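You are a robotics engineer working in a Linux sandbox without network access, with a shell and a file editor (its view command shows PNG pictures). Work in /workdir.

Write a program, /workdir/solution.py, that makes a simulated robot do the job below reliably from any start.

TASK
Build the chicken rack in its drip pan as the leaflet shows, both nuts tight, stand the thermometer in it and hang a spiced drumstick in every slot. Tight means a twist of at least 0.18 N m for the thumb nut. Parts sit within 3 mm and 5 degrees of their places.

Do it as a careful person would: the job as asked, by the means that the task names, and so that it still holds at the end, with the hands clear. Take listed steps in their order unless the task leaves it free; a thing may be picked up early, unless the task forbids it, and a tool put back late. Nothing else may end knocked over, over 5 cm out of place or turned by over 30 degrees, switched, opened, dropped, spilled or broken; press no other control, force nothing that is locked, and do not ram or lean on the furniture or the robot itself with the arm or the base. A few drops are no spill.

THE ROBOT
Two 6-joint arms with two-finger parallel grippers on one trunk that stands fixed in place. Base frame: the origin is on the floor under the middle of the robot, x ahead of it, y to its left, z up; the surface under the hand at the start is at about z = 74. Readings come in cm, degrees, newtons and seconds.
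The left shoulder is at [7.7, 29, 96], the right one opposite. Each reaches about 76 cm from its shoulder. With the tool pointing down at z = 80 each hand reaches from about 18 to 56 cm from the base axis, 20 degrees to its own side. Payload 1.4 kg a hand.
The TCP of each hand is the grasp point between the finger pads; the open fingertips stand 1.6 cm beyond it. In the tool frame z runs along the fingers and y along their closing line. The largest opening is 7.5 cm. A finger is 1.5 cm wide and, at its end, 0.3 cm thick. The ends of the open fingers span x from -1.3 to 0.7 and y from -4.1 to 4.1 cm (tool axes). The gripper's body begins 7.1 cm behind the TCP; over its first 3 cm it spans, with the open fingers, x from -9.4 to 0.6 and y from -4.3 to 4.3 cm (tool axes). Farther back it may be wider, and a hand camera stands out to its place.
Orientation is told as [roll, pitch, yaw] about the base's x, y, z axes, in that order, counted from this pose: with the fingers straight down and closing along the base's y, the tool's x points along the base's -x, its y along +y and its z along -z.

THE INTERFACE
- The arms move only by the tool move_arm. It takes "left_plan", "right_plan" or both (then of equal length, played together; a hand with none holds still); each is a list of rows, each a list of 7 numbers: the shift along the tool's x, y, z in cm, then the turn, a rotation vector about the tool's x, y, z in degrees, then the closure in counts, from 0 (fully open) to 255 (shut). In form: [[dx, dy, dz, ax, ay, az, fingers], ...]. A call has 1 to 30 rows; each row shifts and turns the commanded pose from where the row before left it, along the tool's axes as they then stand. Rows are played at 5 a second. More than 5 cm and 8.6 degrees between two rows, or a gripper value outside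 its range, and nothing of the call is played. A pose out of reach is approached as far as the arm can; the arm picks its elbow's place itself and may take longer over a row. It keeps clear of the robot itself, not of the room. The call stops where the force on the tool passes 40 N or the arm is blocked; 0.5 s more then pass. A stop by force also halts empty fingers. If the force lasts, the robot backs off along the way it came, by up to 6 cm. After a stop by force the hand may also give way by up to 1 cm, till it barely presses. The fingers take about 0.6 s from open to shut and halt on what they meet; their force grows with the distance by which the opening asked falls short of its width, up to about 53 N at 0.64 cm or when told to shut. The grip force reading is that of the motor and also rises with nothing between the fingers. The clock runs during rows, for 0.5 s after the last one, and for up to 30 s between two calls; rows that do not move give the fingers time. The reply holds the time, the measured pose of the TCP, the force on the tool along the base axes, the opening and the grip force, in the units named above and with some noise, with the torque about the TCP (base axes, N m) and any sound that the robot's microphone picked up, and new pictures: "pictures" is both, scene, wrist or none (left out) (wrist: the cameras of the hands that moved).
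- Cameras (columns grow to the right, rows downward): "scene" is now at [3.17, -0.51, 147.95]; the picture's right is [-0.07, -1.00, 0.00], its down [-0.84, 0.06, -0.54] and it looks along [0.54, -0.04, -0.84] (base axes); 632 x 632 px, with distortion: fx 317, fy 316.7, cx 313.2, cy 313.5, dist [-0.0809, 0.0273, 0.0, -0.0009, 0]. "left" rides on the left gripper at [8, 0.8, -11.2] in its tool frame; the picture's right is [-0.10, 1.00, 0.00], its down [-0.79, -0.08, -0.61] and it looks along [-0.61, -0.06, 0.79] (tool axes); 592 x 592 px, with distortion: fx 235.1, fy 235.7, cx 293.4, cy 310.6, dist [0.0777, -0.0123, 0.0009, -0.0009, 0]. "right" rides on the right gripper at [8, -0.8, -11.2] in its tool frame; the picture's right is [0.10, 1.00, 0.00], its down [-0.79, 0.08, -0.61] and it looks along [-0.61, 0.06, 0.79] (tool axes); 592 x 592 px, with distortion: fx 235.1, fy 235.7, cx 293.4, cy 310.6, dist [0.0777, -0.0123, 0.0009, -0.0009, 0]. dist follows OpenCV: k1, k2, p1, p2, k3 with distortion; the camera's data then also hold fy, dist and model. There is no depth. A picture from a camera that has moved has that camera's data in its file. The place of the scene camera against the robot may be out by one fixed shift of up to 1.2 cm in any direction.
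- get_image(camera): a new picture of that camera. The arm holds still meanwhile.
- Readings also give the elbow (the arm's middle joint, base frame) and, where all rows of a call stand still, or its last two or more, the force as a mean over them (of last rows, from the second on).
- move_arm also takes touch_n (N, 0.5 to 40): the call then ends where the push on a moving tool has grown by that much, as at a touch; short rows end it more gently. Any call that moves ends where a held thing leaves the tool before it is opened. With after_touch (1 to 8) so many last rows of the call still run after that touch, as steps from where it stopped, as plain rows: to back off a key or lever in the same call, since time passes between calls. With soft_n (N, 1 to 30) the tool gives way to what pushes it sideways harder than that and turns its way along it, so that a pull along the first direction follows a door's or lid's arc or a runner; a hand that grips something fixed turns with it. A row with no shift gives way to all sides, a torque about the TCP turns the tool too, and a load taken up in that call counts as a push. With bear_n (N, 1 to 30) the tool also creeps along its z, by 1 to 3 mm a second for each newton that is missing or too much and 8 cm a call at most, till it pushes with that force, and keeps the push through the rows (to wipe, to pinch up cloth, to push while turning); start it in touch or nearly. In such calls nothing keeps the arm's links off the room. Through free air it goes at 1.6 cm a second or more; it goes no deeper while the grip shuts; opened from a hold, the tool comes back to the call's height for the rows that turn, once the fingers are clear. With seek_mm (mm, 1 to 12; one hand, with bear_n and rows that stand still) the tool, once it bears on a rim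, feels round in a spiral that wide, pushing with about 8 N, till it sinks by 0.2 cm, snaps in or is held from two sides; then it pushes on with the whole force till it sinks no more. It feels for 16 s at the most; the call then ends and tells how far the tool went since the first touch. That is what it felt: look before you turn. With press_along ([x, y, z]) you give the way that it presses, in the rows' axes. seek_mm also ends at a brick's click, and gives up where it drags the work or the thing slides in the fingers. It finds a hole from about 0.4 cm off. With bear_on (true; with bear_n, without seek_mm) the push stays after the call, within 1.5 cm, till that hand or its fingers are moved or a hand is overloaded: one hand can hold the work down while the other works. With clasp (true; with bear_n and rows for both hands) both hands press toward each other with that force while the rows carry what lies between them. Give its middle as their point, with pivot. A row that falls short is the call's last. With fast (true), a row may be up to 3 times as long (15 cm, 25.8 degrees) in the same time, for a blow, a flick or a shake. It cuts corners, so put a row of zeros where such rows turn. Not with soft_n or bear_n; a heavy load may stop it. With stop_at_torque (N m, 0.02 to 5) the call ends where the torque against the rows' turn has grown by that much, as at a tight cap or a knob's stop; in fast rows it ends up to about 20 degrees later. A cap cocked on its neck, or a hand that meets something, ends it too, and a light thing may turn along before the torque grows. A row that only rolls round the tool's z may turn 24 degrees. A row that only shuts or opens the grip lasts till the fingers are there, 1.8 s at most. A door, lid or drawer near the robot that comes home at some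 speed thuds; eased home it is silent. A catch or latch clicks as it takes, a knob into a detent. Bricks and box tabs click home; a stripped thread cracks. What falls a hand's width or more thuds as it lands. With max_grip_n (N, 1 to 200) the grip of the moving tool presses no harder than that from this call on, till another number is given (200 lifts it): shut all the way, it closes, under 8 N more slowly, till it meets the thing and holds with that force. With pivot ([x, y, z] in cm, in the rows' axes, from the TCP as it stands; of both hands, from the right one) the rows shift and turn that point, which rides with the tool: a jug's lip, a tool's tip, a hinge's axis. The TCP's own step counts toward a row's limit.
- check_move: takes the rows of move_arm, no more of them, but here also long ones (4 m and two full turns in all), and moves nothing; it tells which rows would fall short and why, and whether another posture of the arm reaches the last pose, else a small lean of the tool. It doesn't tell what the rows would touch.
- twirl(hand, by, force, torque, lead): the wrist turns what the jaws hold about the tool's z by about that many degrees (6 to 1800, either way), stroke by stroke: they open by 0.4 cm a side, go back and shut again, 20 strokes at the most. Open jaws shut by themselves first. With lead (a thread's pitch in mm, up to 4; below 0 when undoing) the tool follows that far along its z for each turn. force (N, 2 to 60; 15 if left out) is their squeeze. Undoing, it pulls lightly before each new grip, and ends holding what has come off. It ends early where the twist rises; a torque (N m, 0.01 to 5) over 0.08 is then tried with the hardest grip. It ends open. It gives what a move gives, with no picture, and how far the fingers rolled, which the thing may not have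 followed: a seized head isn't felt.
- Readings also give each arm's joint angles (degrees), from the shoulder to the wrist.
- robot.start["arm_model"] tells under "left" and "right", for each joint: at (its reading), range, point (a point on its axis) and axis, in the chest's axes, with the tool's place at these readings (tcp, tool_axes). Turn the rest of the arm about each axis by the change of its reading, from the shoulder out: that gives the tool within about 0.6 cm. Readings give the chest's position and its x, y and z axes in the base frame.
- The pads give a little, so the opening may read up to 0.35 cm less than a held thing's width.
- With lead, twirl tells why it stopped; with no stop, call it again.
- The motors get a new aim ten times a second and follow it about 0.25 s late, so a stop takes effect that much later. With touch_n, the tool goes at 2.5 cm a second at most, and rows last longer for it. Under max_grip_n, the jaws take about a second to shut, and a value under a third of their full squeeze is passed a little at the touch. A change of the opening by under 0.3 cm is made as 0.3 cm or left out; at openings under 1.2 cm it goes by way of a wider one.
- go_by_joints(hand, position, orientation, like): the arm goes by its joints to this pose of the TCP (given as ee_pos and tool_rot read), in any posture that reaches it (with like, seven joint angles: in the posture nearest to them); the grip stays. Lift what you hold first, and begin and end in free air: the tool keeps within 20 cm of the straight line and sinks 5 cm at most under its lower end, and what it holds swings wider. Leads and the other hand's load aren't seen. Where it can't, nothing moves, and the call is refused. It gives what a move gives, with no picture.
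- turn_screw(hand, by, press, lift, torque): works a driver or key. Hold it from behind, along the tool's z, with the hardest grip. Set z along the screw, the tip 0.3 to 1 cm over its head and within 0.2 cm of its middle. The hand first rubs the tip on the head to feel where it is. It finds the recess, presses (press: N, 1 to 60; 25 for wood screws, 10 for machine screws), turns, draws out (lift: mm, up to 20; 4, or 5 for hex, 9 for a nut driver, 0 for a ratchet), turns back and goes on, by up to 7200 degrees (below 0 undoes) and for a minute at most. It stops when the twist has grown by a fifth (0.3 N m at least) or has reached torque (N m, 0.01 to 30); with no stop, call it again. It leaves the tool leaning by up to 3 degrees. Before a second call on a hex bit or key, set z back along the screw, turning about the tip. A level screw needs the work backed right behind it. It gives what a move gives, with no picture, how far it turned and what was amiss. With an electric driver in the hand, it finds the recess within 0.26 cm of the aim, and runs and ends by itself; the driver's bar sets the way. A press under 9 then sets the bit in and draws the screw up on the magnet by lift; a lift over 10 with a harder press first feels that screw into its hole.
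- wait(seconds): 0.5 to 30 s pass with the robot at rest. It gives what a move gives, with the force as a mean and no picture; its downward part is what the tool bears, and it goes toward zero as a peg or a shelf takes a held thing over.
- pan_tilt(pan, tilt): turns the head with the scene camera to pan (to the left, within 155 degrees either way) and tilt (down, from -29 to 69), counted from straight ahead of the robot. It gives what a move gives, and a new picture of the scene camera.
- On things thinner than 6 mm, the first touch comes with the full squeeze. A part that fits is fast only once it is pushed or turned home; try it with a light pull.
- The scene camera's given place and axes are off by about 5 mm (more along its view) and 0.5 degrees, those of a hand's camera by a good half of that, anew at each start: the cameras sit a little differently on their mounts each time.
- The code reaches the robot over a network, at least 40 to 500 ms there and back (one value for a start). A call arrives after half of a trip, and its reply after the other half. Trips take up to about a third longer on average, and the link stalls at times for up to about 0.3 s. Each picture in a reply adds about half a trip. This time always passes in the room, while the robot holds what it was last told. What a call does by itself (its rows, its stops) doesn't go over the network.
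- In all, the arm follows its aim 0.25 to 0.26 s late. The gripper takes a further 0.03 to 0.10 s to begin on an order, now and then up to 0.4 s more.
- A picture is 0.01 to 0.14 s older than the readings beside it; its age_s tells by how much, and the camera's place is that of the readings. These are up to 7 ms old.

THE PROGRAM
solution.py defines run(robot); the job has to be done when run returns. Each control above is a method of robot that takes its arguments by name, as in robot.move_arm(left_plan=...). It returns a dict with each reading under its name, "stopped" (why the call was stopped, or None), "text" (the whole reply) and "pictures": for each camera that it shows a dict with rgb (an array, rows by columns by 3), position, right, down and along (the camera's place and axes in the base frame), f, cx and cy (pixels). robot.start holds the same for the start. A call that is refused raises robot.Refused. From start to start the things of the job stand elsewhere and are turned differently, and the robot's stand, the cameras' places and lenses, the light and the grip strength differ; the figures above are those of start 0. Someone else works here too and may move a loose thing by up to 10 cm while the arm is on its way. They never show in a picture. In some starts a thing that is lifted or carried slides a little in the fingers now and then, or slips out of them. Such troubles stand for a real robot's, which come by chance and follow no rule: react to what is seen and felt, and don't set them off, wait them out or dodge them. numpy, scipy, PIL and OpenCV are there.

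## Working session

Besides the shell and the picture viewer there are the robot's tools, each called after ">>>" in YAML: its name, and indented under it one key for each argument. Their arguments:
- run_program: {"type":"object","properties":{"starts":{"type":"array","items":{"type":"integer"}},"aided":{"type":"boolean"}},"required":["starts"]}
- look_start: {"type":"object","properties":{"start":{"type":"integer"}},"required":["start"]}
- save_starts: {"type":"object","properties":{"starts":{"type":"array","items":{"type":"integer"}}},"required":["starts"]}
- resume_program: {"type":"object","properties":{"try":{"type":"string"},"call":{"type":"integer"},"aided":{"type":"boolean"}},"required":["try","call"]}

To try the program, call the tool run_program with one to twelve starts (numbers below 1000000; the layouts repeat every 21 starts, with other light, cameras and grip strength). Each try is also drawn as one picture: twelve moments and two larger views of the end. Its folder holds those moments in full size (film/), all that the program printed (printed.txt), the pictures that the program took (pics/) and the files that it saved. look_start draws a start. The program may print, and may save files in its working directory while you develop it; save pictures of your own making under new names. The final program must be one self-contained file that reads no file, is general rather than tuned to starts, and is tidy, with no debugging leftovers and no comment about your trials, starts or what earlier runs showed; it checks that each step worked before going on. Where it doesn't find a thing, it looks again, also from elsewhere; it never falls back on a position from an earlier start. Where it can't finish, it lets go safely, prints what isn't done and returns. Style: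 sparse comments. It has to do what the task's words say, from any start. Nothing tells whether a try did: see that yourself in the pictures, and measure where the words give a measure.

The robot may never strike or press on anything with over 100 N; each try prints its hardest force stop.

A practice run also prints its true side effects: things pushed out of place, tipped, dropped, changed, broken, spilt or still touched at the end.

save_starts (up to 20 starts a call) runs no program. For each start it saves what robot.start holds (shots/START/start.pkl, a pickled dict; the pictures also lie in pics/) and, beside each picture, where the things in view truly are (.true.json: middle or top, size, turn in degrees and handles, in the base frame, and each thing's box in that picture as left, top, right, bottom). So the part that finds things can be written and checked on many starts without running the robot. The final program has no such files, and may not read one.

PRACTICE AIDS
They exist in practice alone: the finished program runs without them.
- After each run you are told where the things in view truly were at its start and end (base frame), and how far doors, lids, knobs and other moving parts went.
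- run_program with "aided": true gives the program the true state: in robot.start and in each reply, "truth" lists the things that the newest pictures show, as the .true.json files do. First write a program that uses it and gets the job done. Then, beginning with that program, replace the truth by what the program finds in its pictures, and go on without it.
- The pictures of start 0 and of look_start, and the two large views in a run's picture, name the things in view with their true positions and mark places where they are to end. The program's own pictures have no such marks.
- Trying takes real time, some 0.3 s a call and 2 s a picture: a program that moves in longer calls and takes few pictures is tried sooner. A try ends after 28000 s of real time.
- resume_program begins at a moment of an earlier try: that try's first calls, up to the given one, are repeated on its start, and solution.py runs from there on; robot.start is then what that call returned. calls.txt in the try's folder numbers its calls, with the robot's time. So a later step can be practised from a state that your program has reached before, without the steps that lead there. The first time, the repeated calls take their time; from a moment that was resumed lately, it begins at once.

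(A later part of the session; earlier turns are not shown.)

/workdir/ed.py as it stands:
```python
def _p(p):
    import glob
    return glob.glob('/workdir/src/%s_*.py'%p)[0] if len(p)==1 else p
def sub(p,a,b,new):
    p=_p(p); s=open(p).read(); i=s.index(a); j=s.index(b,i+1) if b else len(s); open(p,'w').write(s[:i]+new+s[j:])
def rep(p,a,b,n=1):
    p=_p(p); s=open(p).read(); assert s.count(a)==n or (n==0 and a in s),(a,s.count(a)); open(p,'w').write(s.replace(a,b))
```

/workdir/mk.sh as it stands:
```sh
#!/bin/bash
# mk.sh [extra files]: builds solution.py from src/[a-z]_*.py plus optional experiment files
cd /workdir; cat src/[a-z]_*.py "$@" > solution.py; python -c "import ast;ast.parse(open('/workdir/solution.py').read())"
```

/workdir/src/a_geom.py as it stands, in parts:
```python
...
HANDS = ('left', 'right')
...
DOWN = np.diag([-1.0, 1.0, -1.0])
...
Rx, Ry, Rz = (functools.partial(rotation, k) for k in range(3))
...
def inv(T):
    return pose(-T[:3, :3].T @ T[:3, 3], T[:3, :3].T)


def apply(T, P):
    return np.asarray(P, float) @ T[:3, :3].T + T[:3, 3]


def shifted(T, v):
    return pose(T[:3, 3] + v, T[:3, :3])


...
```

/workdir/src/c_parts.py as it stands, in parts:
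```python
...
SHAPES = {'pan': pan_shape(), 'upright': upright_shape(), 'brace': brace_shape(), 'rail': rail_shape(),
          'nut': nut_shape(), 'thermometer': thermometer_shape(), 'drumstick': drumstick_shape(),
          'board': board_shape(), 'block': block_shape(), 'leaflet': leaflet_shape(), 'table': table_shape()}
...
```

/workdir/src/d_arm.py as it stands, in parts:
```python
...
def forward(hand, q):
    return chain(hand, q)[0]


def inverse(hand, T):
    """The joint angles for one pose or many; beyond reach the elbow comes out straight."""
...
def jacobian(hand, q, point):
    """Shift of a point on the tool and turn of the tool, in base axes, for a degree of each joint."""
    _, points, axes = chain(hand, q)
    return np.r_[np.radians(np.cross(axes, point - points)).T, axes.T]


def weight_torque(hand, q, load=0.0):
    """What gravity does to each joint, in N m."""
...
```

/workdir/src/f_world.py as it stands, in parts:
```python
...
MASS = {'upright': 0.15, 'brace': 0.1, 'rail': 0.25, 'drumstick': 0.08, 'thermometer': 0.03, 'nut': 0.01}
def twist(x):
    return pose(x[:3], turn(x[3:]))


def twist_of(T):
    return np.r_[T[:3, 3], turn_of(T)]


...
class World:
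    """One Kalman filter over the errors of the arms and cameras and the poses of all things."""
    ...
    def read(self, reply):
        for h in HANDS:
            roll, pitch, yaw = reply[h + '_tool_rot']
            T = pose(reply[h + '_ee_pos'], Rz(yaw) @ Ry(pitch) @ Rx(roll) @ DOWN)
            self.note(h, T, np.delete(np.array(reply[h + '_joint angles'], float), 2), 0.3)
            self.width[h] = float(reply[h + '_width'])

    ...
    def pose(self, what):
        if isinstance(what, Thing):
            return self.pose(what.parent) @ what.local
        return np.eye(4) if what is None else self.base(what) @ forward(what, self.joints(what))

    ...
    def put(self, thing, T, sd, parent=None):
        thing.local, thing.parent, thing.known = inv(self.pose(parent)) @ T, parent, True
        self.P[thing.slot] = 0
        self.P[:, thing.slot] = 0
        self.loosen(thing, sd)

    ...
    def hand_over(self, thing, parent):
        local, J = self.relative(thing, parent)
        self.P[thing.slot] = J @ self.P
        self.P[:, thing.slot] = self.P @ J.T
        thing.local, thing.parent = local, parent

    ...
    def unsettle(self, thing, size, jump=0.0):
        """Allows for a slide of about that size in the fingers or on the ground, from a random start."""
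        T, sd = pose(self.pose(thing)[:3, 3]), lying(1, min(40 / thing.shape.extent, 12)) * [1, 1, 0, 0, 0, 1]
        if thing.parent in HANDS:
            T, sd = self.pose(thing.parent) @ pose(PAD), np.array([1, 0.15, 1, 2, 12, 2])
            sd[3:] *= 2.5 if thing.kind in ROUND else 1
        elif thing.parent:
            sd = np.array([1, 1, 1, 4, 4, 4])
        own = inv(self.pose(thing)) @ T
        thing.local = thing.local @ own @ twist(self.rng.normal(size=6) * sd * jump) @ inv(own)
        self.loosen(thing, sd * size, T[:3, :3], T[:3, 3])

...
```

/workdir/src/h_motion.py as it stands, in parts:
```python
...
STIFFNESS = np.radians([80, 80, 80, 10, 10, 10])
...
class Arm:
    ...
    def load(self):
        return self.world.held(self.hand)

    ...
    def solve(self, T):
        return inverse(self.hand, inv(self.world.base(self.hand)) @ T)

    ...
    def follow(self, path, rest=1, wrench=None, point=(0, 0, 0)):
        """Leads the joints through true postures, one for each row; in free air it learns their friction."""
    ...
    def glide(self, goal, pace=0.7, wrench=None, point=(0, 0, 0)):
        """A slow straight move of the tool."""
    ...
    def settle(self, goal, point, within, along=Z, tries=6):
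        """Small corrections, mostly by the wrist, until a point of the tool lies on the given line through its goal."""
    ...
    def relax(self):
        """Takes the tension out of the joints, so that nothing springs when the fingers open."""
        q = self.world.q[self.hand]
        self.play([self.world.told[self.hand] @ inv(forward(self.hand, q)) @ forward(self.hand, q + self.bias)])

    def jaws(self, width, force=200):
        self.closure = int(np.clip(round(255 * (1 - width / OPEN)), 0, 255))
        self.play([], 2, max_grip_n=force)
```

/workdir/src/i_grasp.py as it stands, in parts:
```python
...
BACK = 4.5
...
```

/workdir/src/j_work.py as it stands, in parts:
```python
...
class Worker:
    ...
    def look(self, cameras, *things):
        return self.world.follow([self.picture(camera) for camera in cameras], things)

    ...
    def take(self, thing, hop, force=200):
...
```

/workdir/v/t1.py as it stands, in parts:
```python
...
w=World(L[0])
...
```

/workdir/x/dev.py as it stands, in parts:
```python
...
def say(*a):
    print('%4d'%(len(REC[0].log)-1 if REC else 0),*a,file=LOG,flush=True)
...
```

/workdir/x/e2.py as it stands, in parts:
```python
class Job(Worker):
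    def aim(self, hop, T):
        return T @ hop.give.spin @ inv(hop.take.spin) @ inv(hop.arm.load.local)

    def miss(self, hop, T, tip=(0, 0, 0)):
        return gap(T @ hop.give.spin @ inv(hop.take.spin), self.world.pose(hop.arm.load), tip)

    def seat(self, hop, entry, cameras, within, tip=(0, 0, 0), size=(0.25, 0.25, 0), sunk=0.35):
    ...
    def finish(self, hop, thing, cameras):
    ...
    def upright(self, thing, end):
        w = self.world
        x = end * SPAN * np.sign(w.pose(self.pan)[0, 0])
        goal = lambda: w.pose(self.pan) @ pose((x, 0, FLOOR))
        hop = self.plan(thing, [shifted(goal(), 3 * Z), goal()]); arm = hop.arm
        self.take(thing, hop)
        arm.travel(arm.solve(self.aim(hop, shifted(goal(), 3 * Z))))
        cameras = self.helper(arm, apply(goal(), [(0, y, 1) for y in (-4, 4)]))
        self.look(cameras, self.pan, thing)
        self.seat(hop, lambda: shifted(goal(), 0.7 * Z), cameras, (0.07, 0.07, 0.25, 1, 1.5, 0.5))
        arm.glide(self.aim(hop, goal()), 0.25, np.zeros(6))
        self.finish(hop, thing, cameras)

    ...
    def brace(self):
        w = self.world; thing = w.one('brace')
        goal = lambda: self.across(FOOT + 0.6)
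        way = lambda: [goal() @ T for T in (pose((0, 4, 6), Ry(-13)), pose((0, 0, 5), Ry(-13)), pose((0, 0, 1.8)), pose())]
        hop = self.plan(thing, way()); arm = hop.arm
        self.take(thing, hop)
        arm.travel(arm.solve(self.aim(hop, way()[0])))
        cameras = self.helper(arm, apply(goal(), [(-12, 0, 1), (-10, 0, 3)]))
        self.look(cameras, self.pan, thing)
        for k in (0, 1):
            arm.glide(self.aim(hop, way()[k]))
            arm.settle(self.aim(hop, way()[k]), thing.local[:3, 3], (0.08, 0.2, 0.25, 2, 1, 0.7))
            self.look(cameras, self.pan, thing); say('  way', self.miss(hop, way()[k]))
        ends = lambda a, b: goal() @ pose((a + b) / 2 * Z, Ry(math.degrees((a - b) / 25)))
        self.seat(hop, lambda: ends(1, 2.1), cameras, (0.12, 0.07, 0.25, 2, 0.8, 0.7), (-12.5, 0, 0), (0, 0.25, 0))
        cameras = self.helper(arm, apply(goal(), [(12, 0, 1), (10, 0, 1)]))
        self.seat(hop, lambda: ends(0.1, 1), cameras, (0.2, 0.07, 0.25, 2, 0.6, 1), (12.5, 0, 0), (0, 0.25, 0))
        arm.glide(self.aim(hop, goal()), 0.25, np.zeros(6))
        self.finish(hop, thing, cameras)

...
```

```bash
cd /workdir && sed -n '7,60p' runs/015_start3/dbg.txt | cut -c1-200
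```

```text
  25 see lr inn 0.12 0.05 up9 up8 ra7 d8997979999 | pa 0.92 moved 0.01/0.0 | br 0.93 moved 0.02/0.2 [0.07 0.02 0.  ]
  25   way [-0.05  0.11 -0.14  0.24  0.71 -0.03]
  30 see lr inn 0.04 0.04 up9 up8 ra8 d8989384999 | pa 0.94 moved 0.01/0.0 | br 0.79 moved 0.02/0.1 [ 0.06 -0.03  0.04]
  30   way [-0.02  0.06  0.09  1.01 -0.61  0.31]
  33 see lr inn 0.13 0.02 up8 up8 ra9 d9789785999 | pa 0.93 moved 0.01/0.0 | br 0.93 moved 0.12/0.2 [ 0.14 -0.03 -0.02]
  33   over [ 0.15 -0.29  0.16 -0.24 -0.32  0.18] [-2.5  2.3  0.1]
  39 see lr inn 0.06 0.02 up9 up8 ra9 d9799685999 | pa 0.94 moved 0.01/0.0 | br 0.83 moved 0.08/0.2 [ 0.06 -0.02 -0.01]
  39   over [-0.03 -0.02  0.1   0.11  0.29  0.42] [-0.8  1.5 -0.7]
  40   down [ 0.02  0.03  0.1  -0.09  0.14 -0.3 ] [0.4 1.2 2.1]
  41   stir [ 0.17  0.08 -0.78  0.34 -0.4   0.27] [ 1.5 -2.4 -1.2]
  43 see lr inn 0.33 0.03 up9 up8 ra9 d9769697999 | pa 0.83 moved 0.02/0.0 | br 0.92 moved 0.06/0.3 [ 0.04  0.11 -0.05]
  43   seen [-0.03  0.11 -1.02  0.48 -0.37 -0.01]
  49 see lr inn 0.12 0.32 up9 d998 | pa 0.93 moved 0.04/0.1 | br 0.89 moved 0.01/0.1 [-0.01  0.02 -0.12]
  49   over [ 0.08 -0.04  0.49 -0.2  -0.3   0.23] [-2.4  2.6 -1.9]
  53 see lr inn 0.18 0.08 up8 d997 | pa 0.96 moved 0.01/0.0 | br 0.92 moved 0.00/0.1 [ 0.04  0.   -0.06]
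  53   over [ 0.03  0.01 -0.04  0.2   0.57  0.05] [-0.6  0.7 -0.4]
  54   down [ 0.09 -0.31  0.09  0.03 -0.52 -0.35] [ 3.6 -2.6  0.4]
  55   stir [ 0.08 -0.19  0.03 -0.03 -0.17 -0.26] [ 0.4 -0.9  0.2]
  56   down [ 0.15 -0.12  0.05 -0.13 -0.18 -0.06] [ 0.9 -1.7 -0.2]
  59 see lr inn 0.10 0.07 up8 d896 | pa 0.93 moved 0.01/0.0 | br 0.89 moved 0.02/0.1 [ 0.08 -0.01 -0.01]
  59   over [ 0.06 -0.17 -0.4  -0.37 -0.24 -0.04] [-0.7  0.6 -0.1]
  65 SLOW [ 0.06 -0.17 -0.4 ] [ 0.08 -0.1  -0.34] [ 0.08 -0.09 -0.33] [ 0.08 -0.03 -0.32] [ 0.05  0.01 -0.33] [-0.03 -0.   -0.35] [-0.03  0.03 -0.34]
  67 see lr inn 0.05 0.07 up8 d897 | pa 0.94 moved 0.01/0.0 | br 0.89 moved 0.07/0.1 [ 0.12  0.05 -0.01]
  67   over [ 0.01  0.   -0.38 -0.17  0.11  0.01] [-1.3 -0.2 -1.8]
  72 SLOW [ 0.01  0.   -0.38] [ 0.06 -0.04 -0.29] [ 0.05 -0.03 -0.31] [ 0.05 -0.01 -0.31] [ 0.02  0.02 -0.26] [ 0.02  0.01 -0.24]
  73   down [-0.   -0.21 -0.01 -0.16 -0.3  -0.28] [ 1.5 -1.5  2.5]
  74   stir [ 0.01  0.02 -0.18 -0.28  0.03  0.11] [ 1.7 -2.6 -1.5]
  75   down [ 0.13 -0.21 -0.18 -0.4  -0.23 -0.03] [0.9 0.  1.8]
  78 see lr inn 0.07 0.07 up8 d998 | pa 0.95 moved 0.01/0.0 | br 0.92 moved 0.02/0.1 [ 0.16  0.01 -0.11]
  78   over [ 0.14 -0.2   0.4   0.31 -0.3  -0.45] [-0.5  0.9 -1.2]
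  82 see lr inn 0.10 0.06 up8 d897 | pa 0.97 moved 0.01/0.0 | br 0.91 moved 0.03/0.1 [ 0.13 -0.02 -0.09]
  82   over [ 0.02 -0.08 -0.25  0.24  0.   -0.16] [ 0.1 -0.2  0.1]
  85   down [ 0.25 -0.14  0.1  -0.21 -0.53  0.17] [ 0.7 -2.3  0.8]
  86   stir [ 0.08 -0.15 -0.08 -0.3  -0.51 -0.01] [-1.4  1.8  0.9]
  87   down [ 0.14 -0.08 -0.06 -0.32 -0.52  0.11] [-1.4  0.2  1.1]
  90 see lr inn 0.11 0.06 up8 d897 | pa 0.94 moved 0.00/0.0 | br 0.91 moved 0.01/0.1 [ 0.15  0.02 -0.07]
  90   over [ 0.13 -0.14 -0.4  -0.38 -0.53  0.08] [-0.7  0.2 -2.6]
  96 SLOW [ 0.13 -0.14 -0.4 ] [ 0.1  -0.09 -0.34] [ 0.1  -0.09 -0.3 ] [ 0.05 -0.2  -0.31] [ 0.06 -0.17 -0.27] [ 0.17 -0.12 -0.04] [ 0.17 -0.09  0.01]
  98 see lr inn 0.02 0.06 up9 d997 | pa 0.93 moved 0.00/0.0 | br 0.90 moved 0.00/0.0 [ 0.18 -0.02 -0.06]
  98   over [ 0.16 -0.1  -0.01 -0.27 -0.45  0.02] [ 2.3 -2.3 -1.4]
 101   down [ 0.09 -0.22  0.08 -0.55 -0.44 -0.12] [-2.2  3.1  0.6]
 102   stir [-0.07 -0.1  -0.15 -0.34 -0.24 -0.05] [-1.6  2.2  0.1]
 103   down [ 0.12 -0.14  0.02 -0.5  -0.46 -0.  ] [-2.8  1.4  0.7]
 106 see lr inn 0.04 0.08 up8 d997 | pa 0.93 moved 0.01/0.0 | br 0.89 moved 0.02/0.1 [ 0.13 -0.05 -0.08]
 106   over [ 0.11 -0.13 -0.42 -0.54 -0.53 -0.01] [-0.9  1.  -0.6]
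 110 see lr inn 0.11 0.07 up8 d997 | pa 0.94 moved 0.01/0.0 | br 0.89 moved 0.02/0.1 [ 0.15  0.01 -0.05]
 110   over [ 0.04  0.06 -0.12 -0.27 -0.    0.12] [ 0.9 -2.7 -0.8]
 111   down [ 0.04 -0.32  0.06 -0.45 -0.44 -0.28] [-1.1  0.2  0. ]
 112   stir [ 0.07 -0.19  0.02 -0.23 -0.54 -0.01] [-2.   1.7  0.8]
 113   down [ 0.12 -0.14 -0.   -0.27 -0.54  0.03] [-2.6  1.7  1.1]
 116 see lr inn 0.07 0.09 up8 d897 | pa 0.86 moved 0.02/0.1 | br 0.82 moved 0.01/0.0 [ 0.22 -0.04 -0.02]
 116   over [ 0.2  -0.13 -0.42 -0.41 -0.46  0.1 ] [ 0.  -1.2 -0.5]
 122 SLOW [ 0.2  -0.13 -0.42] [ 0.26 -0.13 -0.11] [ 0.24 -0.17 -0.1 ] [ 0.25 -0.15 -0.07] [ 0.25 -0.14 -0.07] [ 0.23 -0.08 -0.11] [ 0.22 -0.07 -0.13]
 124 see lr inn 0.14 0.15 up4 d997 | pa 0.47 moved 1.45/0.0 | br 0.86 moved 0.00/0.1 [-0.19 -1.55  0.24]
```

```bash
cd /workdir && python - <<'EOF'
from ed import *
rep('f',"thing.local @ own @ twist(self.rng.normal(size=6) * sd * jump) @ inv(own)","thing.local @ twist(twist_of(own @ twist(self.rng.normal(size=6) * sd * jump) @ inv(own)))")
sub('x/e2.py',"        self.seat(hop, lambda: ends(0.1, 1)","        self.finish(","""        point = apply(thing.local @ hop.take.spin @ inv(hop.give.spin), 12.5 * X)
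        arm.settle(self.aim(hop, ends(0.3, 1.2)), point, (0.2, 0.1, 0.2, 2, 0.6, 1))
        self.look(cameras, self.pan, thing); say('  rest', self.miss(hop, ends(0.3, 1.2)))
        middle = self.aim(hop, ends(0.3, 1.0))
        arm.relax(); w.hand_over(thing, self.pan); arm.jaws(1.55)
        arm.follow(arm.solve(np.array([shifted(middle, 0.7 * t * math.sin(4 * math.pi * t) * goal()[:3, 1]) for t in np.linspace(0.1, 1, 29)])), 1, np.zeros(6))
        arm.jaws(2.4); arm.glide(shifted(arm.tool, BACK * hop.give.away))
        w.put(thing, goal(), (0.05, 0.05, 0.05, 1, 0.2, 0.3), self.pan); self.look(cameras, self.pan, thing); say('seated', twist_of(thing.local)); return
""")
EOF
./mk.sh x/dev.py x/e2.py; v/py v/fake.py 3;  grep -v " see " /tmp/dbg.txt | grep -v "over\|find\|seated\|SLOW" | tail -n 4
```

```text
72 645 5.681963920593262
 114 press 8 [-0.13 -0.11  0.8  -1.12  1.6  -0.02] [0.7 0.1 0. ]
 115 press 0 [-0.14 -0.11  0.8  -1.14  1.62 -0.02] [0.7 0.1 0. ]
 117 nut [-0.14 -0.11  0.8  -1.14  1.62 -0.02]
 117 CHECKPOINT 215 twirl
```

>>> resume_program:
  try: "013_start3"
  call: 98
  aided: true

```text
start 3: the program ran to its end; ended at 503 s after 198 calls; force stops 0; side effects: cr nut1 is still touched; cr brace does not stay where it was left; picture: runs/016_start3/film.png
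truly, at the start (base frame, cm): drip pan middle [44.9, -10.4, 75.0], turned 87.0 degrees; rack upright middle [33.7, -47.5, 82.2], turned -79.0 degrees; rack upright middle [40.3, -46.7, 82.2], turned -92.0 degrees; cross brace middle [49.4, 39.4, 74.6], turned -87.0 degrees; slotted rail middle [43.9, 29.3, 75.0], turned -93.0 degrees; oven thermometer middle [27.2, -47.7, 75.8], turned 6.0 degrees; spiced drumstick middle [32.9, 14.6, 76.5], turned 176.0 degrees; spiced drumstick middle [39.9, 14.1, 76.5], turned 176.0 degrees; spiced drumstick middle [46.9, 13.7, 76.5], turned 176.0 degrees; spiced drumstick middle [53.9, 13.2, 76.5], turned 176.0 degrees; spiced drumstick middle [60.9, 12.8, 76.5], turned 176.0 degrees; spiced drumstick middle [31.8, -28.9, 76.5], turned -5.0 degrees; spiced drumstick middle [38.7, -29.5, 76.5], turned -5.0 degrees; spiced drumstick middle [45.7, -30.2, 76.5], turned -5.0 degrees; spiced drumstick middle [52.7, -30.8, 76.5], turned -5.0 degrees; spiced drumstick middle [59.6, -31.4, 76.5], turned -5.0 degrees
truly, at the end (base frame, cm): drip pan middle [44.9, -10.4, 75.0], turned 87.0 degrees; rack upright middle [31.4, -9.6, 82.6], turned -93.0 degrees; rack upright middle [58.3, -11.2, 82.6], turned -93.0 degrees; cross brace middle [44.9, -10.4, 76.8], turned -94.0 degrees; slotted rail middle [44.8, -10.4, 90.2], turned -94.0 degrees; spiced drumstick middle [32.9, 14.6, 76.5], turned 176.0 degrees; spiced drumstick middle [39.9, 14.1, 76.5], turned 176.0 degrees; spiced drumstick middle [46.9, 13.7, 76.5], turned 176.0 degrees; spiced drumstick middle [53.9, 13.2, 76.5], turned 176.0 degrees; spiced drumstick middle [60.9, 12.8, 76.5], turned 176.0 degrees; spiced drumstick middle [31.8, -28.9, 76.5], turned -5.0 degrees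; spiced drumstick middle [38.7, -29.5, 76.5], turned -5.0 degrees; spiced drumstick middle [45.7, -30.2, 76.5], turned -5.0 degrees; spiced drumstick middle [52.7, -30.8, 76.5], turned -5.0 degrees; spiced drumstick middle [59.6, -31.4, 76.5], turned -5.0 degrees; thumb nut middle [50.7, -52.1, 74.9], turned 112.0 degrees
```

```bash
cd /workdir && sed -n '11,90p' runs/016_start3/dbg.txt | cut -c1-170
```

```text
  31   way [-0.07 -0.1   0.    0.33 -0.53  0.09]
  34 see lr inn 0.12 0.02 up9 up8 ra9 d9799695999 | pa 0.93 moved 0.01/0.0 | br 0.87 moved 0.02/0.1 [ 0.04  0.03 -0.  ]
  34   over [ 0.06  0.05  0.03 -0.1  -0.53  0.27] [-2.5  2.4 -0.7]
  35   down [ 0.15 -0.18 -0.3  -0.22 -0.16  0.08] [-1.7  3.1 -0.3]
  36   down [ 0.18 -0.16 -0.29 -0.21 -0.22 -0.01] [ 2.1 -2.7 -0.7]
  39 see lr inn 0.21 0.03 up9 up8 ra9 d9689786999 | pa 0.91 moved 0.01/0.0 | br 0.92 moved 0.01/0.1 [ 0.05 -0.01 -0.  ]
  39   over [-0.03 -0.03 -0.61  0.11  0.22 -0.13] [ 2.  -2.7 -1. ]
  45 SLOW [-0.03 -0.03 -0.61] [-0.07  0.02 -0.43] [-0.1   0.04 -0.41] [-0.08  0.03 -0.4 ] [-0.07  0.02 -0.4 ] [-0.08  0.03 -0.4 ] [-0.1   0.04 -0.38]
  47 see lr inn 0.01 0.04 up9 up8 ra9 d9698695999 | pa 0.91 moved 0.01/0.0 | br 0.92 moved 0.01/0.1 [-0.01 -0.01  0.03]
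  47   over [-0.08  0.01 -0.41  0.25  0.08  0.15] [ 0.6 -0.8 -1.6]
  53 SLOW [-0.08  0.01 -0.41] [-0.05 -0.   -0.36] [-0.03  0.17 -0.34] [-0.03  0.16 -0.31] [-0.04  0.15 -0.3 ] [-0.07  0.14 -0.25] [-0.1  -0.02 -0.24]
  55 see lr inn 0.05 0.02 up9 up8 ra9 d9695686999 | pa 0.91 moved 0.01/0.0 | br 0.81 moved 0.07/0.4 [-0.07  0.01  0.01]
  55   over [-0.14  0.02 -0.29  0.18 -0.22  0.19] [ 0.2  0.1 -2.6]
  57   down [ 0.12 -0.14 -0.43 -0.2  -0.17 -0.43] [-4.   3.2 -0.6]
  59 see lr inn 0.12 0.04 up9 up8 ra9 d8679796999 | pa 0.90 moved 0.01/0.0 | br 0.91 moved 0.09/0.1 [-0.09 -0.02  0.02]
  59   seen [-0.05 -0.11 -0.46 -0.11  0.13 -0.58]
  66 SLOW [-0.04 -0.42  0.45] [-0.03 -0.21 -0.06] [-0.17  0.13 -0.09] [-0.06  0.14  0.02] [-0.04  0.12  0.04] [ 0.   -0.06  0.13]
  68 see lr inn 0.08 0.16 up8 ra6 d7969 | pa 0.89 moved 0.04/0.0 | br 0.80 moved 0.04/0.1 [-0.15 -0.01  0.06]
  68   rest [-0.05 -0.02  0.06  1.01  0.2  -0.19]
  75 see lr inn 0.15 0.02 up8 ra5 d6988978 | pa 0.89 moved 0.03/0.0 | br 0.88 moved 0.42/3.5 [ 0.05 -0.02 -0.16]
  75 seated [ 0.15 -0.01  2.64 -2.66 -2.27 -0.21]
  75 CHECKPOINT 173 rail
  75 PLAN rail 0s left w 0.8 at [39. 30. 76.] q [  0.  23. 141. -15.  89.  -2.] to [ 40. -10.  91.] q [ 53.  49.  53.  57. 113.  45.] cost 1.9 0.9
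  85 see l inn 0.12 pa7 up8 br8 d97979 | ra 0.95 moved 0.02/0.1 [-0.14 -0.02  0.04]
  88 see l inn 0.00 pa8 up8 br9 d8969 | ra 0.90 moved 0.01/0.0 [-0.13 -0.01  0.04]
  92 see l inn 0.05 pa8 up9 d788 | ra 0.84 moved 0.02/0.0 [-0.11  0.    0.04]
  93 jaws (0, 200) 0.95 56.3
 101 see lr inn 0.10 0.08 up9 br9 d8899686599 | pa 0.95 moved 0.02/0.0 | ra 0.82 moved 0.06/0.1 [0.06 0.04 0.06]
 104 see lr inn 0.09 0.03 up9 br9 d8999978899 | pa 0.93 moved 0.01/0.0 | ra 0.87 moved 0.00/0.0 [ 0.02 -0.    0.06]
 104   over [-0.33  0.   -0.37  0.56  1.35 -0.42] [ 2.1 -2.3 -1.6]
 110 SLOW [-0.33  0.   -0.37] [-0.22  0.06 -0.39] [-0.22  0.06 -0.39] [-0.11  0.11 -0.4 ] [-0.01 -0.   -0.37] [-0.1   0.11 -0.37] [-0.12  0.15 -0.35]
 112 see lr inn 0.05 0.04 up8 br9 d7998788999 | pa 0.93 moved 0.01/0.0 | ra 0.84 moved 0.01/0.0 [0.08 0.01 0.05]
 112   over [-0.15  0.16 -0.37  1.15  0.56 -0.1 ] [ 1.1 -2.2 -2. ]
 118 SLOW [-0.15  0.16 -0.37] [-0.12  0.18 -0.36] [-0.09  0.14 -0.36] [-0.09  0.13 -0.34] [-0.01 -0.02 -0.29] [-0.06 -0.07 -0.26] [-0.13  0.09 -0.22]
 120 see lr inn 0.02 0.03 up8 br9 d7899785899 | pa 0.93 moved 0.01/0.0 | ra 0.85 moved 0.00/0.0 [ 0.08  0.   -0.01]
 120   over [-0.14  0.1  -0.23  0.89  0.12 -0.33] [ 2.4 -3.3 -1.6]
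 126 SLOW [-0.14  0.1  -0.23] [-0.12  0.05 -0.22] [-0.1   0.05 -0.21] [-0.09 -0.01 -0.2 ] [-0.08  0.08 -0.17] [ 0.08 -0.11  0.04] [-0.09  0.13  0.04]
 128 see lr inn 0.19 0.04 up8 br9 d8898795599 | pa 0.93 moved 0.01/0.0 | ra 0.86 moved 0.00/0.1 [ 0.1   0.09 -0.02]
 128   over [-0.22  0.3   0.03  1.08 -0.05  0.07] [ 1.1 -0.2 -3.1]
 134 SLOW [-0.22  0.3   0.03] [-0.2   0.29  0.1 ] [-0.16  0.16  0.15] [-0.11  0.08  0.16] [-0.04  0.    0.17] [-0.04 -0.    0.17] [-0.04  0.    0.18]
 135   dip [-0.09  0.1  -0.74  1.73  0.54 -0.05] [-0.8  2.  -3.5]
 137 see lr inn 0.08 0.04 up8 br9 d799996899 | pa 0.95 moved 0.01/0.0 | ra 0.88 moved 0.01/0.0 [-0.01  0.03  0.04]
 137   seen [-0.12  0.11 -0.8   1.81  0.61 -0.22]
 142 see lr inn 0.07 0.11 up7 bl9 up9 br9 d9999868 | pa 0.78 moved 0.01/0.0 | ra 0.84 moved 0.01/0.2 [-0.    0.03  0.04]
 142   over [-0.05  0.03 -0.77  0.51  0.62 -0.09] [ 1.4 -2.4 -2.9]
 148 see lr inn 0.03 0.06 up7 bl9 up8 br9 d9999877 | pa 0.81 moved 0.02/0.0 | ra 0.86 moved 0.00/0.0 [0.01 0.09 0.07]
 148   over [-0.04 -0.   -0.13 -0.13  0.16 -0.06] [ 1.  -1.3 -2.4]
 149   dip [-0.04  0.07 -0.85  0.75  0.77 -0.01] [-2.5  3.2 -3.4]
 151 see lr inn 0.04 0.04 up7 bl9 up8 br9 d9998877 | pa 0.80 moved 0.01/0.0 | ra 0.88 moved 0.01/0.2 [ 0.08  0.07 -0.  ]
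 151   seen [-0.05  0.05 -0.96  0.78  1.01 -0.05]
 154 see lr inn 0.02 0.02 up7 bl9 up8 br9 d9998977 | pa 0.77 moved 0.00/0.0 | ra 0.84 moved 0.00/0.0 [0.05 0.1  0.07]
 159 see lr inn 0.13 0.04 up8 up7 nu7 bl9 br9 d9999978 | pa 0.75 moved 0.01/0.0 | ra 0.83 moved 0.24/0.2 [0.04 0.   0.06]
 159 seated upright [13.45 -0.02  0.36 -0.13  0.04 -0.02]
 159 seated upright [-13.45   0.03   0.36   0.     0.04  -0.02]
 159 seated brace [ 0.05  0.01  2.69 -3.87 -2.18 -0.23]
 159 seated rail [-0.06  0.   15.26  0.05  0.11 -0.19]
 159 CHECKPOINT 257 nut
 159 PLAN nut 1s right w 3.0 at [ 41. -56.  76.] q [-32.  54.  78.  49.  90. -63.] to [31. -9. 92.] q [35. 19. 97. 65. 89. 35.] cost 0.7 0.7
 165 see r inn 0.08 pa9 up8 br8 nu9 th7 d79899 | nu 1.00 moved 0.03/0.0
 167 see r inn 0.05 pa8 up9 br6 nu9 th6 d9987 | nu 1.00 moved 0.02/0.0
 173 SLOW [ 0.16 -0.1   0.15] [-0.62  0.34 -0.32] [-0.16 -0.06 -0.34] [-0.29  0.09 -0.27] [-0.13  0.06 -0.28] [-0.06 -0.01 -0.07]
 174 see r inn 0.07 pa8 up8 br6 nu6 d6887 | nu 1.00 moved 0.01/0.0
 175 jaws (0, 200) 2.7 55.5
 182 see rl inn 0.06 0.11 up8 ra8 nu8 bl9 br9 th9 d9999999985 | pa 0.96 moved 0.01/0.0 | nu 0.77 moved 0.11/0.2
 185 see rl inn 0.04 0.05 up8 ra8 bl9 br9 d9999999985 | pa 0.95 moved 0.01/0.0 | nu 0.98 moved 0.01/0.1
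 185   over [ 0.12  0.12 -0.14 -0.3  -0.12  0.03] [0.3 0.1 0.4]
 190 see rl inn 0.02 0.03 up8 ra8 bl9 br9 d9999999996 | pa 0.95 moved 0.00/0.0 | nu 0.79 moved 0.01/0.2
 190   over [ 0.04  0.02  0.08 -0.01 -0.46  0.49] [ 1.   1.3 -0.1]
 191   dip [-0.19 -0.13 -0.17 -0.93  0.94  0.52] [-0.2 -0.1  3.3]
 193 see rl inn 0.03 0.03 up8 ra8 bl9 br9 d9999999985 | pa 0.94 moved 0.01/0.0 | nu 0.96 moved 0.00/0.1
 193   seen [-0.22 -0.15 -0.16 -1.02  1.04  0.52]
 194 press 4 [-0.22 -0.17  1.08 -1.08  1.07  0.58] [-0.4 -0.7  7. ]
 195 press 8 [-0.21 -0.16  1.02 -1.18  1.07  0.68] [-1.2 -0.4 11.4]
 196 press 0 [-0.21 -0.16  1.04 -1.17  1.07  0.69] [0.9 0.  8.4]
 198 see rl inn 0.05 0.04 up8 ra8 bl9 br9 d9999999996 | pa 0.95 moved 0.00/0.0 | nu 0.98 moved 0.00/0.1
 198 nut [-0.22 -0.15  1.09 -1.12  1.25  0.64]
 198 CHECKPOINT 296 twirl
```

```bash
cd /workdir && cat > v/t10.py <<'EOF'
exec(open('/workdir/v/lib.py').read())
for f in ['013_start3/ck98','016_start3/ck173','016_start3/ck257']:
    d=pickle.load(open('/workdir/runs/%s.pkl'%f,'rb'))['arms']['left']; print(d['friction'],d['bias'])
d=pickle.load(open('/workdir/runs/013_start3/ck98.pkl','rb')); aim=d['arms']['left']['aim']; h='left'
for i,(n,kw,r) in enumerate(pickle.load(open('/workdir/runs/016_start3/log.pkl','rb'))):
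    if 'left_plan' in kw:
        for row in kw['left_plan']: aim=aim@twist(np.array(row[:6]))
        roll,pitch,yaw=r[h+'_tool_rot']; q=inverse(h,pose(r[h+'_ee_pos'],Rz(yaw)@Ry(pitch)@Rx(roll)@DOWN))
        if 96<i<150: print(i,len(kw['left_plan']),'moved',q-q0,'lead',inverse(h,aim)-q)
        q0=q
EOF
v/py v/t10.py; v/py v/show.py 016_start3 480 74:upright0,0,0,2:40:x 75:upright0,0,0,2:40:x 100:upright0,0,0,2:25:x 74:upright0,0,0,2:40 75:upright0,0,0,2:40 100:upright0,0,0,2:25
```

```text
[0.45 1.   0.7  0.65 0.6  0.65] [0. 0. 0. 0. 0. 0.]
[0.34 1.44 0.98 0.86 0.74 0.57] [-0.13 -0.14 -0.31  0.19 -0.05 -0.15]
[0.29 1.48 0.97 1.07 0.84 0.6 ] [-0.14 -0.46  0.14 -0.56  0.18 -0.11]
97 14 moved [ 16.69  15.06 -39.86  28.12   7.84  20.92] lead [ 0.12  0.3  -1.56 -1.    1.44  0.74]
98 7 moved [13.07  7.63 -8.13  4.74  4.94  1.91] lead [-0.05 -1.05  1.29 -2.13  2.22  0.38]
102 6 moved [  0.53  -4.97  14.4  -10.53   2.39  -0.22] lead [ 0.15 -3.54  1.51 -3.4   2.07 -0.62]
105 2 moved [ 0.04 -0.1   0.17 -0.09  0.55  0.1 ] lead [ 0.11 -3.37  1.1  -3.08  2.02  0.09]
106 2 moved [-0.02 -0.01 -0.01  0.01 -0.01 -0.02] lead [ 0.13 -3.29  0.95 -2.97  2.35 -0.02]
107 2 moved [ 0.03 -0.06  0.11 -0.11  0.51 -0.01] lead [ 0.09 -3.23  0.81 -2.85  1.93 -0.09]
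108 2 moved [-0.02  0.07 -0.23 -0.16  0.    0.01] lead [ 0.12 -3.36  1.02 -2.8   1.95 -0.23]
109 2 moved [ 0.02 -0.11  0.22  0.15 -0.04 -0.12] lead [ 0.1  -3.15  0.71 -1.19  1.99 -0.22]
110 2 moved [ 0.01 -0.03  0.    0.11  0.08  0.05] lead [ 0.09 -3.24  0.69 -2.53  1.93  0.12]
113 2 moved [ 0.05  0.1  -0.2   0.17  0.2   0.15] lead [ 0.04 -3.36  0.88 -3.1   1.8   0.32]
114 2 moved [-0.02 -0.16  0.31 -0.39 -0.08 -0.12] lead [ 0.06 -3.1   0.54 -2.64  1.1   0.4 ]
115 2 moved [-0.01 -0.03  0.02 -0.02 -0.03  0.06] lead [ 0.07 -3.2   0.51 -2.86  0.98  0.43]
116 2 moved [ 0.04 -0.07  0.   -0.38  0.03  0.  ] lead [ 0.03 -3.18  0.49 -2.59  1.07  0.47]
117 2 moved [ 0.08 -0.03  0.01  0.02  0.    0.14] lead [-0.04 -3.2   0.48 -0.82  1.47  0.35]
118 2 moved [-0.06 -0.2   0.26  0.09 -0.02 -0.4 ] lead [ 0.02 -3.02  0.21 -0.47  1.99 -0.39]
121 2 moved [ 0.02  0.04 -0.1   0.12  0.06  0.29] lead [-0.   -3.18  0.31 -2.31  2.12  0.39]
122 2 moved [ 0.02 -0.04  0.03 -0.06  0.08 -0.01] lead [-0.03 -3.15  0.25 -2.5   2.14  0.48]
123 2 moved [ 0.03 -0.13  0.22 -0.14  0.11  0.33] lead [-0.06 -3.05  0.02 -2.55  2.09  0.21]
124 2 moved [-0.04 -0.03 -0.02  0.01 -0.05 -0.54] lead [-0.02 -3.09  0.03 -2.75  2.18 -0.53]
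125 2 moved [ 0.04 -0.28  0.04 -0.54  0.15  0.09] lead [-0.06 -2.82 -0.01 -2.37  2.05  0.41]
126 2 moved [ 0.02 -0.14  0.24  0.57  0.18  0.23] lead [-0.08 -2.68 -0.25 -0.62  1.85  0.32]
129 2 moved [-0.04  0.01 -0.1   0.46 -0.1  -0.04] lead [-0.04 -2.7  -0.15 -3.34  0.65 -0.44]
130 2 moved [ 0.03 -0.08  0.03 -0.37 -0.23 -0.07] lead [-0.07 -2.64 -0.2  -3.01  0.2  -0.59]
131 2 moved [-0.04  0.04 -0.15 -0.14 -0.09 -0.14] lead [-0.04 -2.7  -0.04 -3.02  1.75 -0.52]
132 2 moved [ 0.02  0.01 -0.02 -0.2   0.09  0.08] lead [-0.05 -2.72 -0.02 -2.84  1.93  0.16]
133 2 moved [-0.03  0.01 -0.05  0.02 -0.01 -0.03] lead [-0.03 -2.74  0.03 -2.99  2.09  0.3 ]
134 2 moved [ 0.    0.   -0.03  0.03  0.    0.  ] lead [-0.03 -2.76  0.06 -3.02  2.19  0.43]
135 5 moved [0.08 1.97 0.01 0.   0.08 0.02] lead [-0.1  -0.19  0.07 -2.14  2.08  0.42]
140 3 moved [-0.9  -0.7   1.81 -1.95 -1.32  0.16] lead [-0.35 -3.5   1.03 -2.88  0.06  0.53]
143 2 moved [-0.02 -0.29  0.61 -0.18 -0.01  0.04] lead [-0.33 -3.45  0.4  -1.93  1.38  0.57]
144 2 moved [ 0.06 -0.3   0.27 -0.21  0.07  0.03] lead [-0.39 -3.37  0.11 -2.64  0.56 -0.36]
145 2 moved [ 0.01 -0.02 -0.01 -0.08 -0.11 -0.12] lead [-0.41 -3.53  0.12 -2.95  0.38 -0.53]
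146 2 moved [-0.03 -0.32 -0.14 -0.16  0.01  0.04] lead [-0.38 -3.24  0.25 -3.01  1.02 -0.55]
149 5 moved [ 0.03  1.38 -0.07  0.04  0.08  0.02] lead [-0.41 -0.32  0.33 -2.5   0.99 -0.56]
```

View /workdir/v/a.png

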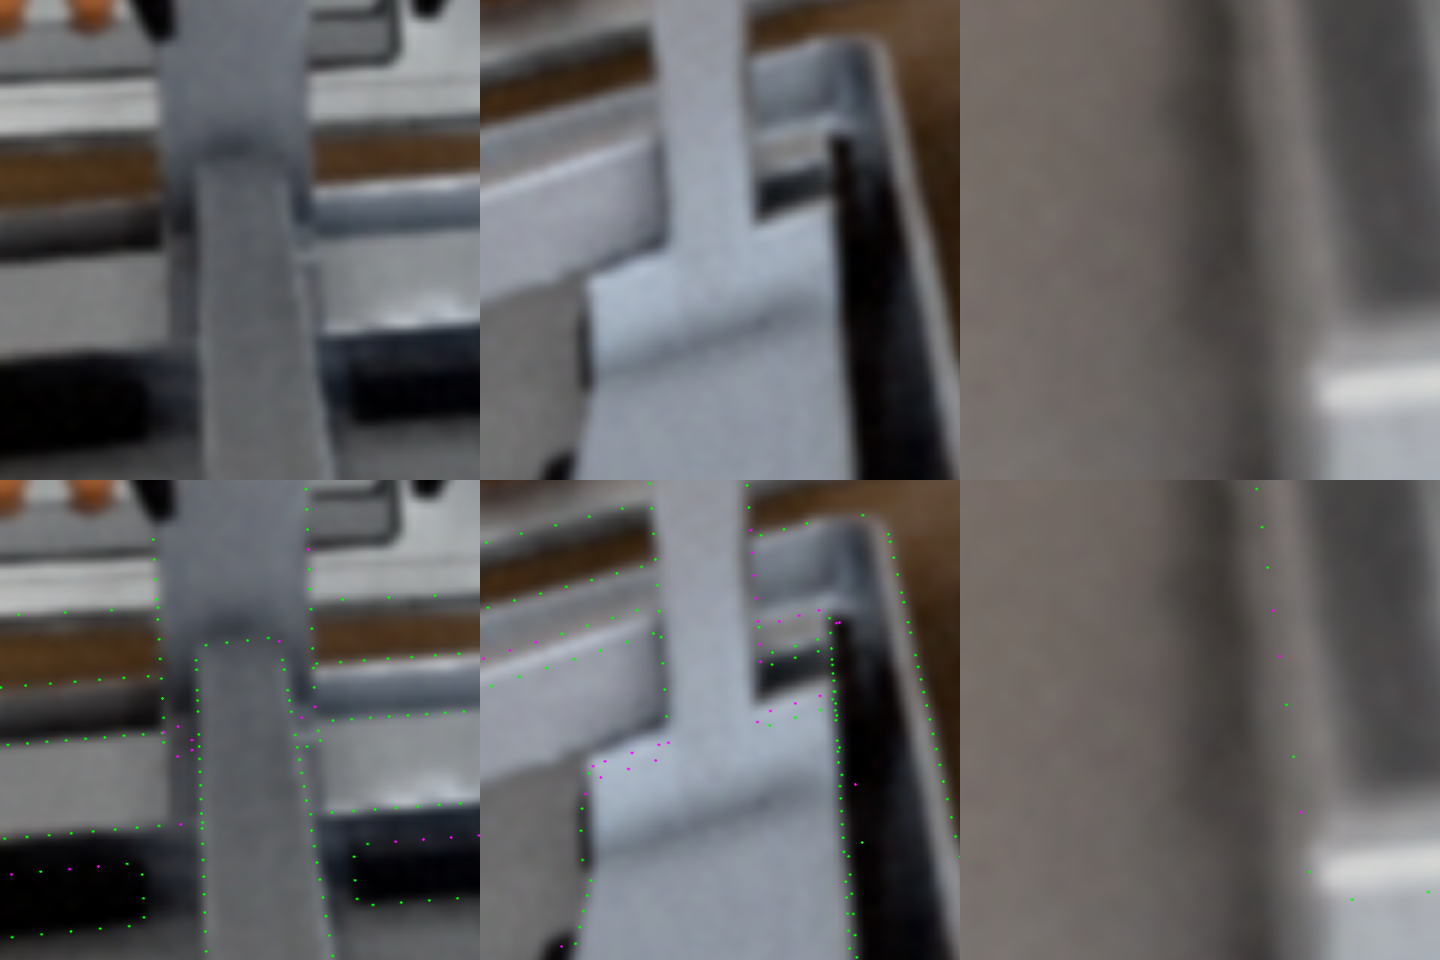

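```bash
cd /workdir
cat > v/t10.py <<'EOF'
exec(open('/workdir/v/lib.py').read())
def told(r,h):
    roll,pitch,yaw=r[h+'_tool_rot']; return pose(r[h+'_ee_pos'],Rz(yaw)@Ry(pitch)@Rx(roll)@DOWN)
def rows(run,h,ck=None):
    L=pickle.load(open('/workdir/runs/%s/log.pkl'%run,'rb')); aim=told(L[0][2],h); q0=inverse(h,aim); out=[]; held=None
    if ck: aim=pickle.load(open('/workdir/runs/%s.pkl'%ck,'rb'))['arms'][h]['aim']
    kinds=[k for k in SHAPES for _ in range({'upright':2,'nut':2,'board':2,'drumstick':10}.get(k,1))]
    for i,(n,kw,r) in enumerate(L):
        if 'world' in r: held=next(((k,t[2]) for k,t in zip(kinds,r['world'][0]) if t[1]==h),None)
        if h+'_plan' in kw:
            A=[aim]
            for row in kw[h+'_plan']: A.append(A[-1]@twist(np.array(row[:6])))
            aim=A[-1]; A=inverse(h,np.array(A)); q=inverse(h,told(r,h))
            if r['stopped'] or 'out of reach' in r['text']: aim=told(r,h)
            else: out.append(dict(i=i,q=q,d=q-q0,lead=A[-1]-q,mono=abs(np.diff(A,axis=0)).sum(0)<abs(A[-1]-A[0])+.2,v=(A[-1]-A[max(-4,-len(A))]),held=held if row[6]==255 else None,shut=row[6]==255,n=len(A)-1))
            q0=q
    return out
if __name__=='__main__':
  for name,D in [('18 '+h,rows('009_start18',h)+rows('010_start18',h)) for h in HANDS]+[('3 '+h,sum([rows(r,h) for r in('010_start3','011_start3','012_start3','013_start3')],[])+rows('016_start3',h,'013_start3/ck98')) for h in HANDS]:
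    h=name.split()[1]; print(name); C=[]
    for j in range(6):
        E=[d for d in D if not d['shut'] and d['mono'][j] and abs(d['d'][j])>.4]
        tq=np.array([weight_torque(h,d['q'])[j]/STIFFNESS[j] for d in E]); s=np.sign([d['d'][j] for d in E]); y=np.array([d['lead'][j] for d in E])
        A=np.c_[s,s*abs(tq),tq,[d['v'][j] for d in E]]; c=np.linalg.solve(A.T@A+np.diag([0,3,3,1]),A.T@y); C.append(c)
        print('  j%d n%d f0 %.2f c %.3f gamma %.3f v %.3f'%(j+1,len(E),*c),'res %.2f (const %.2f)'%((y-A@c).std(),(y*s).std()),'tq %.1f..%.1f'%(tq.min(),tq.max()))
    C=np.array(C)
    for k in MASS:
        a,y=[],[]
        for d in D:
            if d['held'] and d['held'][0]==k:
                T=forward(h,d['q']); g=-jacobian(h,d['q'],apply(T@d['held'][1],[0,0,{'upright':4.7}.get(k,0)]))[2]*.573*9.81/STIFFNESS; tq=weight_torque(h,d['q'])/STIFFNESS; s=np.sign(d['d'])
                ok=d['mono']&(abs(d['d'])>.4); a+=list((-g+s*C[:,1]*np.sign(tq)*g)[ok]); y+=list((d['lead']-s*(C[:,0]+C[:,1]*abs(tq))-C[:,2]*tq)[ok])
        if a: a,y=np.array(a),np.array(y); m=a@y/(a@a); print('  ',k,'mass %.3f'%m,len(a),'res %.2f'%(y-m*a).std())
EOF
v/py v/t10.py; sed -n '1p;97,101p' runs/016_start3/calls.txt
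```

```text
18 left
  j1 n109 f0 0.32 c 0.000 gamma 0.000 v -0.015 res 0.12 (const 0.12) tq 0.0..0.0
  j2 n78 f0 0.41 c 0.143 gamma -0.032 v -0.003 res 0.19 (const 0.34) tq 2.3..8.9
  j3 n86 f0 0.43 c 0.110 gamma -0.040 v 0.018 res 0.31 (const 0.35) tq 2.2..4.0
  j4 n102 f0 0.47 c 0.040 gamma -0.027 v 0.062 res 0.23 (const 0.26) tq -3.4..5.4
  j5 n88 f0 0.55 c 0.278 gamma -0.113 v 0.048 res 0.22 (const 0.32) tq -1.5..1.8
  j6 n113 f0 0.45 c 0.005 gamma 0.001 v 0.054 res 0.16 (const 0.20) tq -0.0..0.0
18 right
  j1 n107 f0 0.44 c 0.000 gamma 0.000 v -0.034 res 0.12 (const 0.14) tq 0.0..0.0
  j2 n84 f0 0.53 c 0.121 gamma -0.029 v -0.010 res 0.19 (const 0.28) tq 2.2..8.5
  j3 n91 f0 0.58 c 0.089 gamma -0.062 v -0.015 res 0.29 (const 0.37) tq 2.1..3.9
  j4 n82 f0 0.60 c 0.059 gamma 0.028 v 0.018 res 0.22 (const 0.24) tq -3.7..4.5
  j5 n101 f0 0.55 c 0.174 gamma -0.139 v 0.048 res 0.16 (const 0.26) tq -1.6..1.7
  j6 n105 f0 0.60 c 0.005 gamma 0.000 v 0.042 res 0.19 (const 0.20) tq -0.0..0.0
   upright mass 0.009 19 res 1.04
3 left
  j1 n64 f0 0.41 c 0.000 gamma 0.000 v -0.040 res 0.16 (const 0.20) tq 0.0..0.0
  j2 n72 f0 0.44 c 0.185 gamma -0.013 v -0.095 res 0.16 (const 0.38) tq 2.5..9.1
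  j3 n68 f0 1.12 c -0.028 gamma -0.046 v -0.022 res 0.57 (const 0.59) tq 2.6..4.1
  j4 n72 f0 0.42 c 0.069 gamma -0.010 v 0.100 res 0.29 (const 0.34) tq 0.8..7.5
  j5 n64 f0 0.59 c 0.195 gamma -0.086 v 0.065 res 0.18 (const 0.30) tq -0.9..2.0
  j6 n63 f0 0.51 c 0.012 gamma 0.011 v 0.059 res 0.17 (const 0.22) tq -0.0..0.0
   brace mass 0.062 283 res 1.54
   rail mass 0.365 23 res 0.78
3 right
  j1 n84 f0 0.30 c 0.000 gamma 0.000 v -0.008 res 0.15 (const 0.16) tq 0.0..0.0
  j2 n92 f0 0.63 c 0.104 gamma -0.012 v -0.021 res 0.24 (const 0.30) tq 2.6..8.9
  j3 n88 f0 0.36 c 0.132 gamma -0.048 v 0.034 res 0.38 (const 0.42) tq 2.4..4.3
  j4 n99 f0 0.45 c 0.057 gamma -0.024 v 0.082 res 0.29 (const 0.35) tq -2.8..8.0
  j5 n76 f0 0.53 c 0.191 gamma -0.069 v 0.094 res 0.21 (const 0.37) tq -1.0..2.3
  j6 n95 f0 0.49 c 0.005 gamma 0.009 v 0.066 res 0.20 (const 0.25) tq -0.0..0.0
   upright mass 0.119 90 res 0.84
   nut mass -0.026 10 res 0.28
1 2.5 s move_arm
97 190.7 s get_image
98 191.3 s get_image
99 193.8 s move_arm
100 197.6 s move_arm
101 201.4 s move_arm
```

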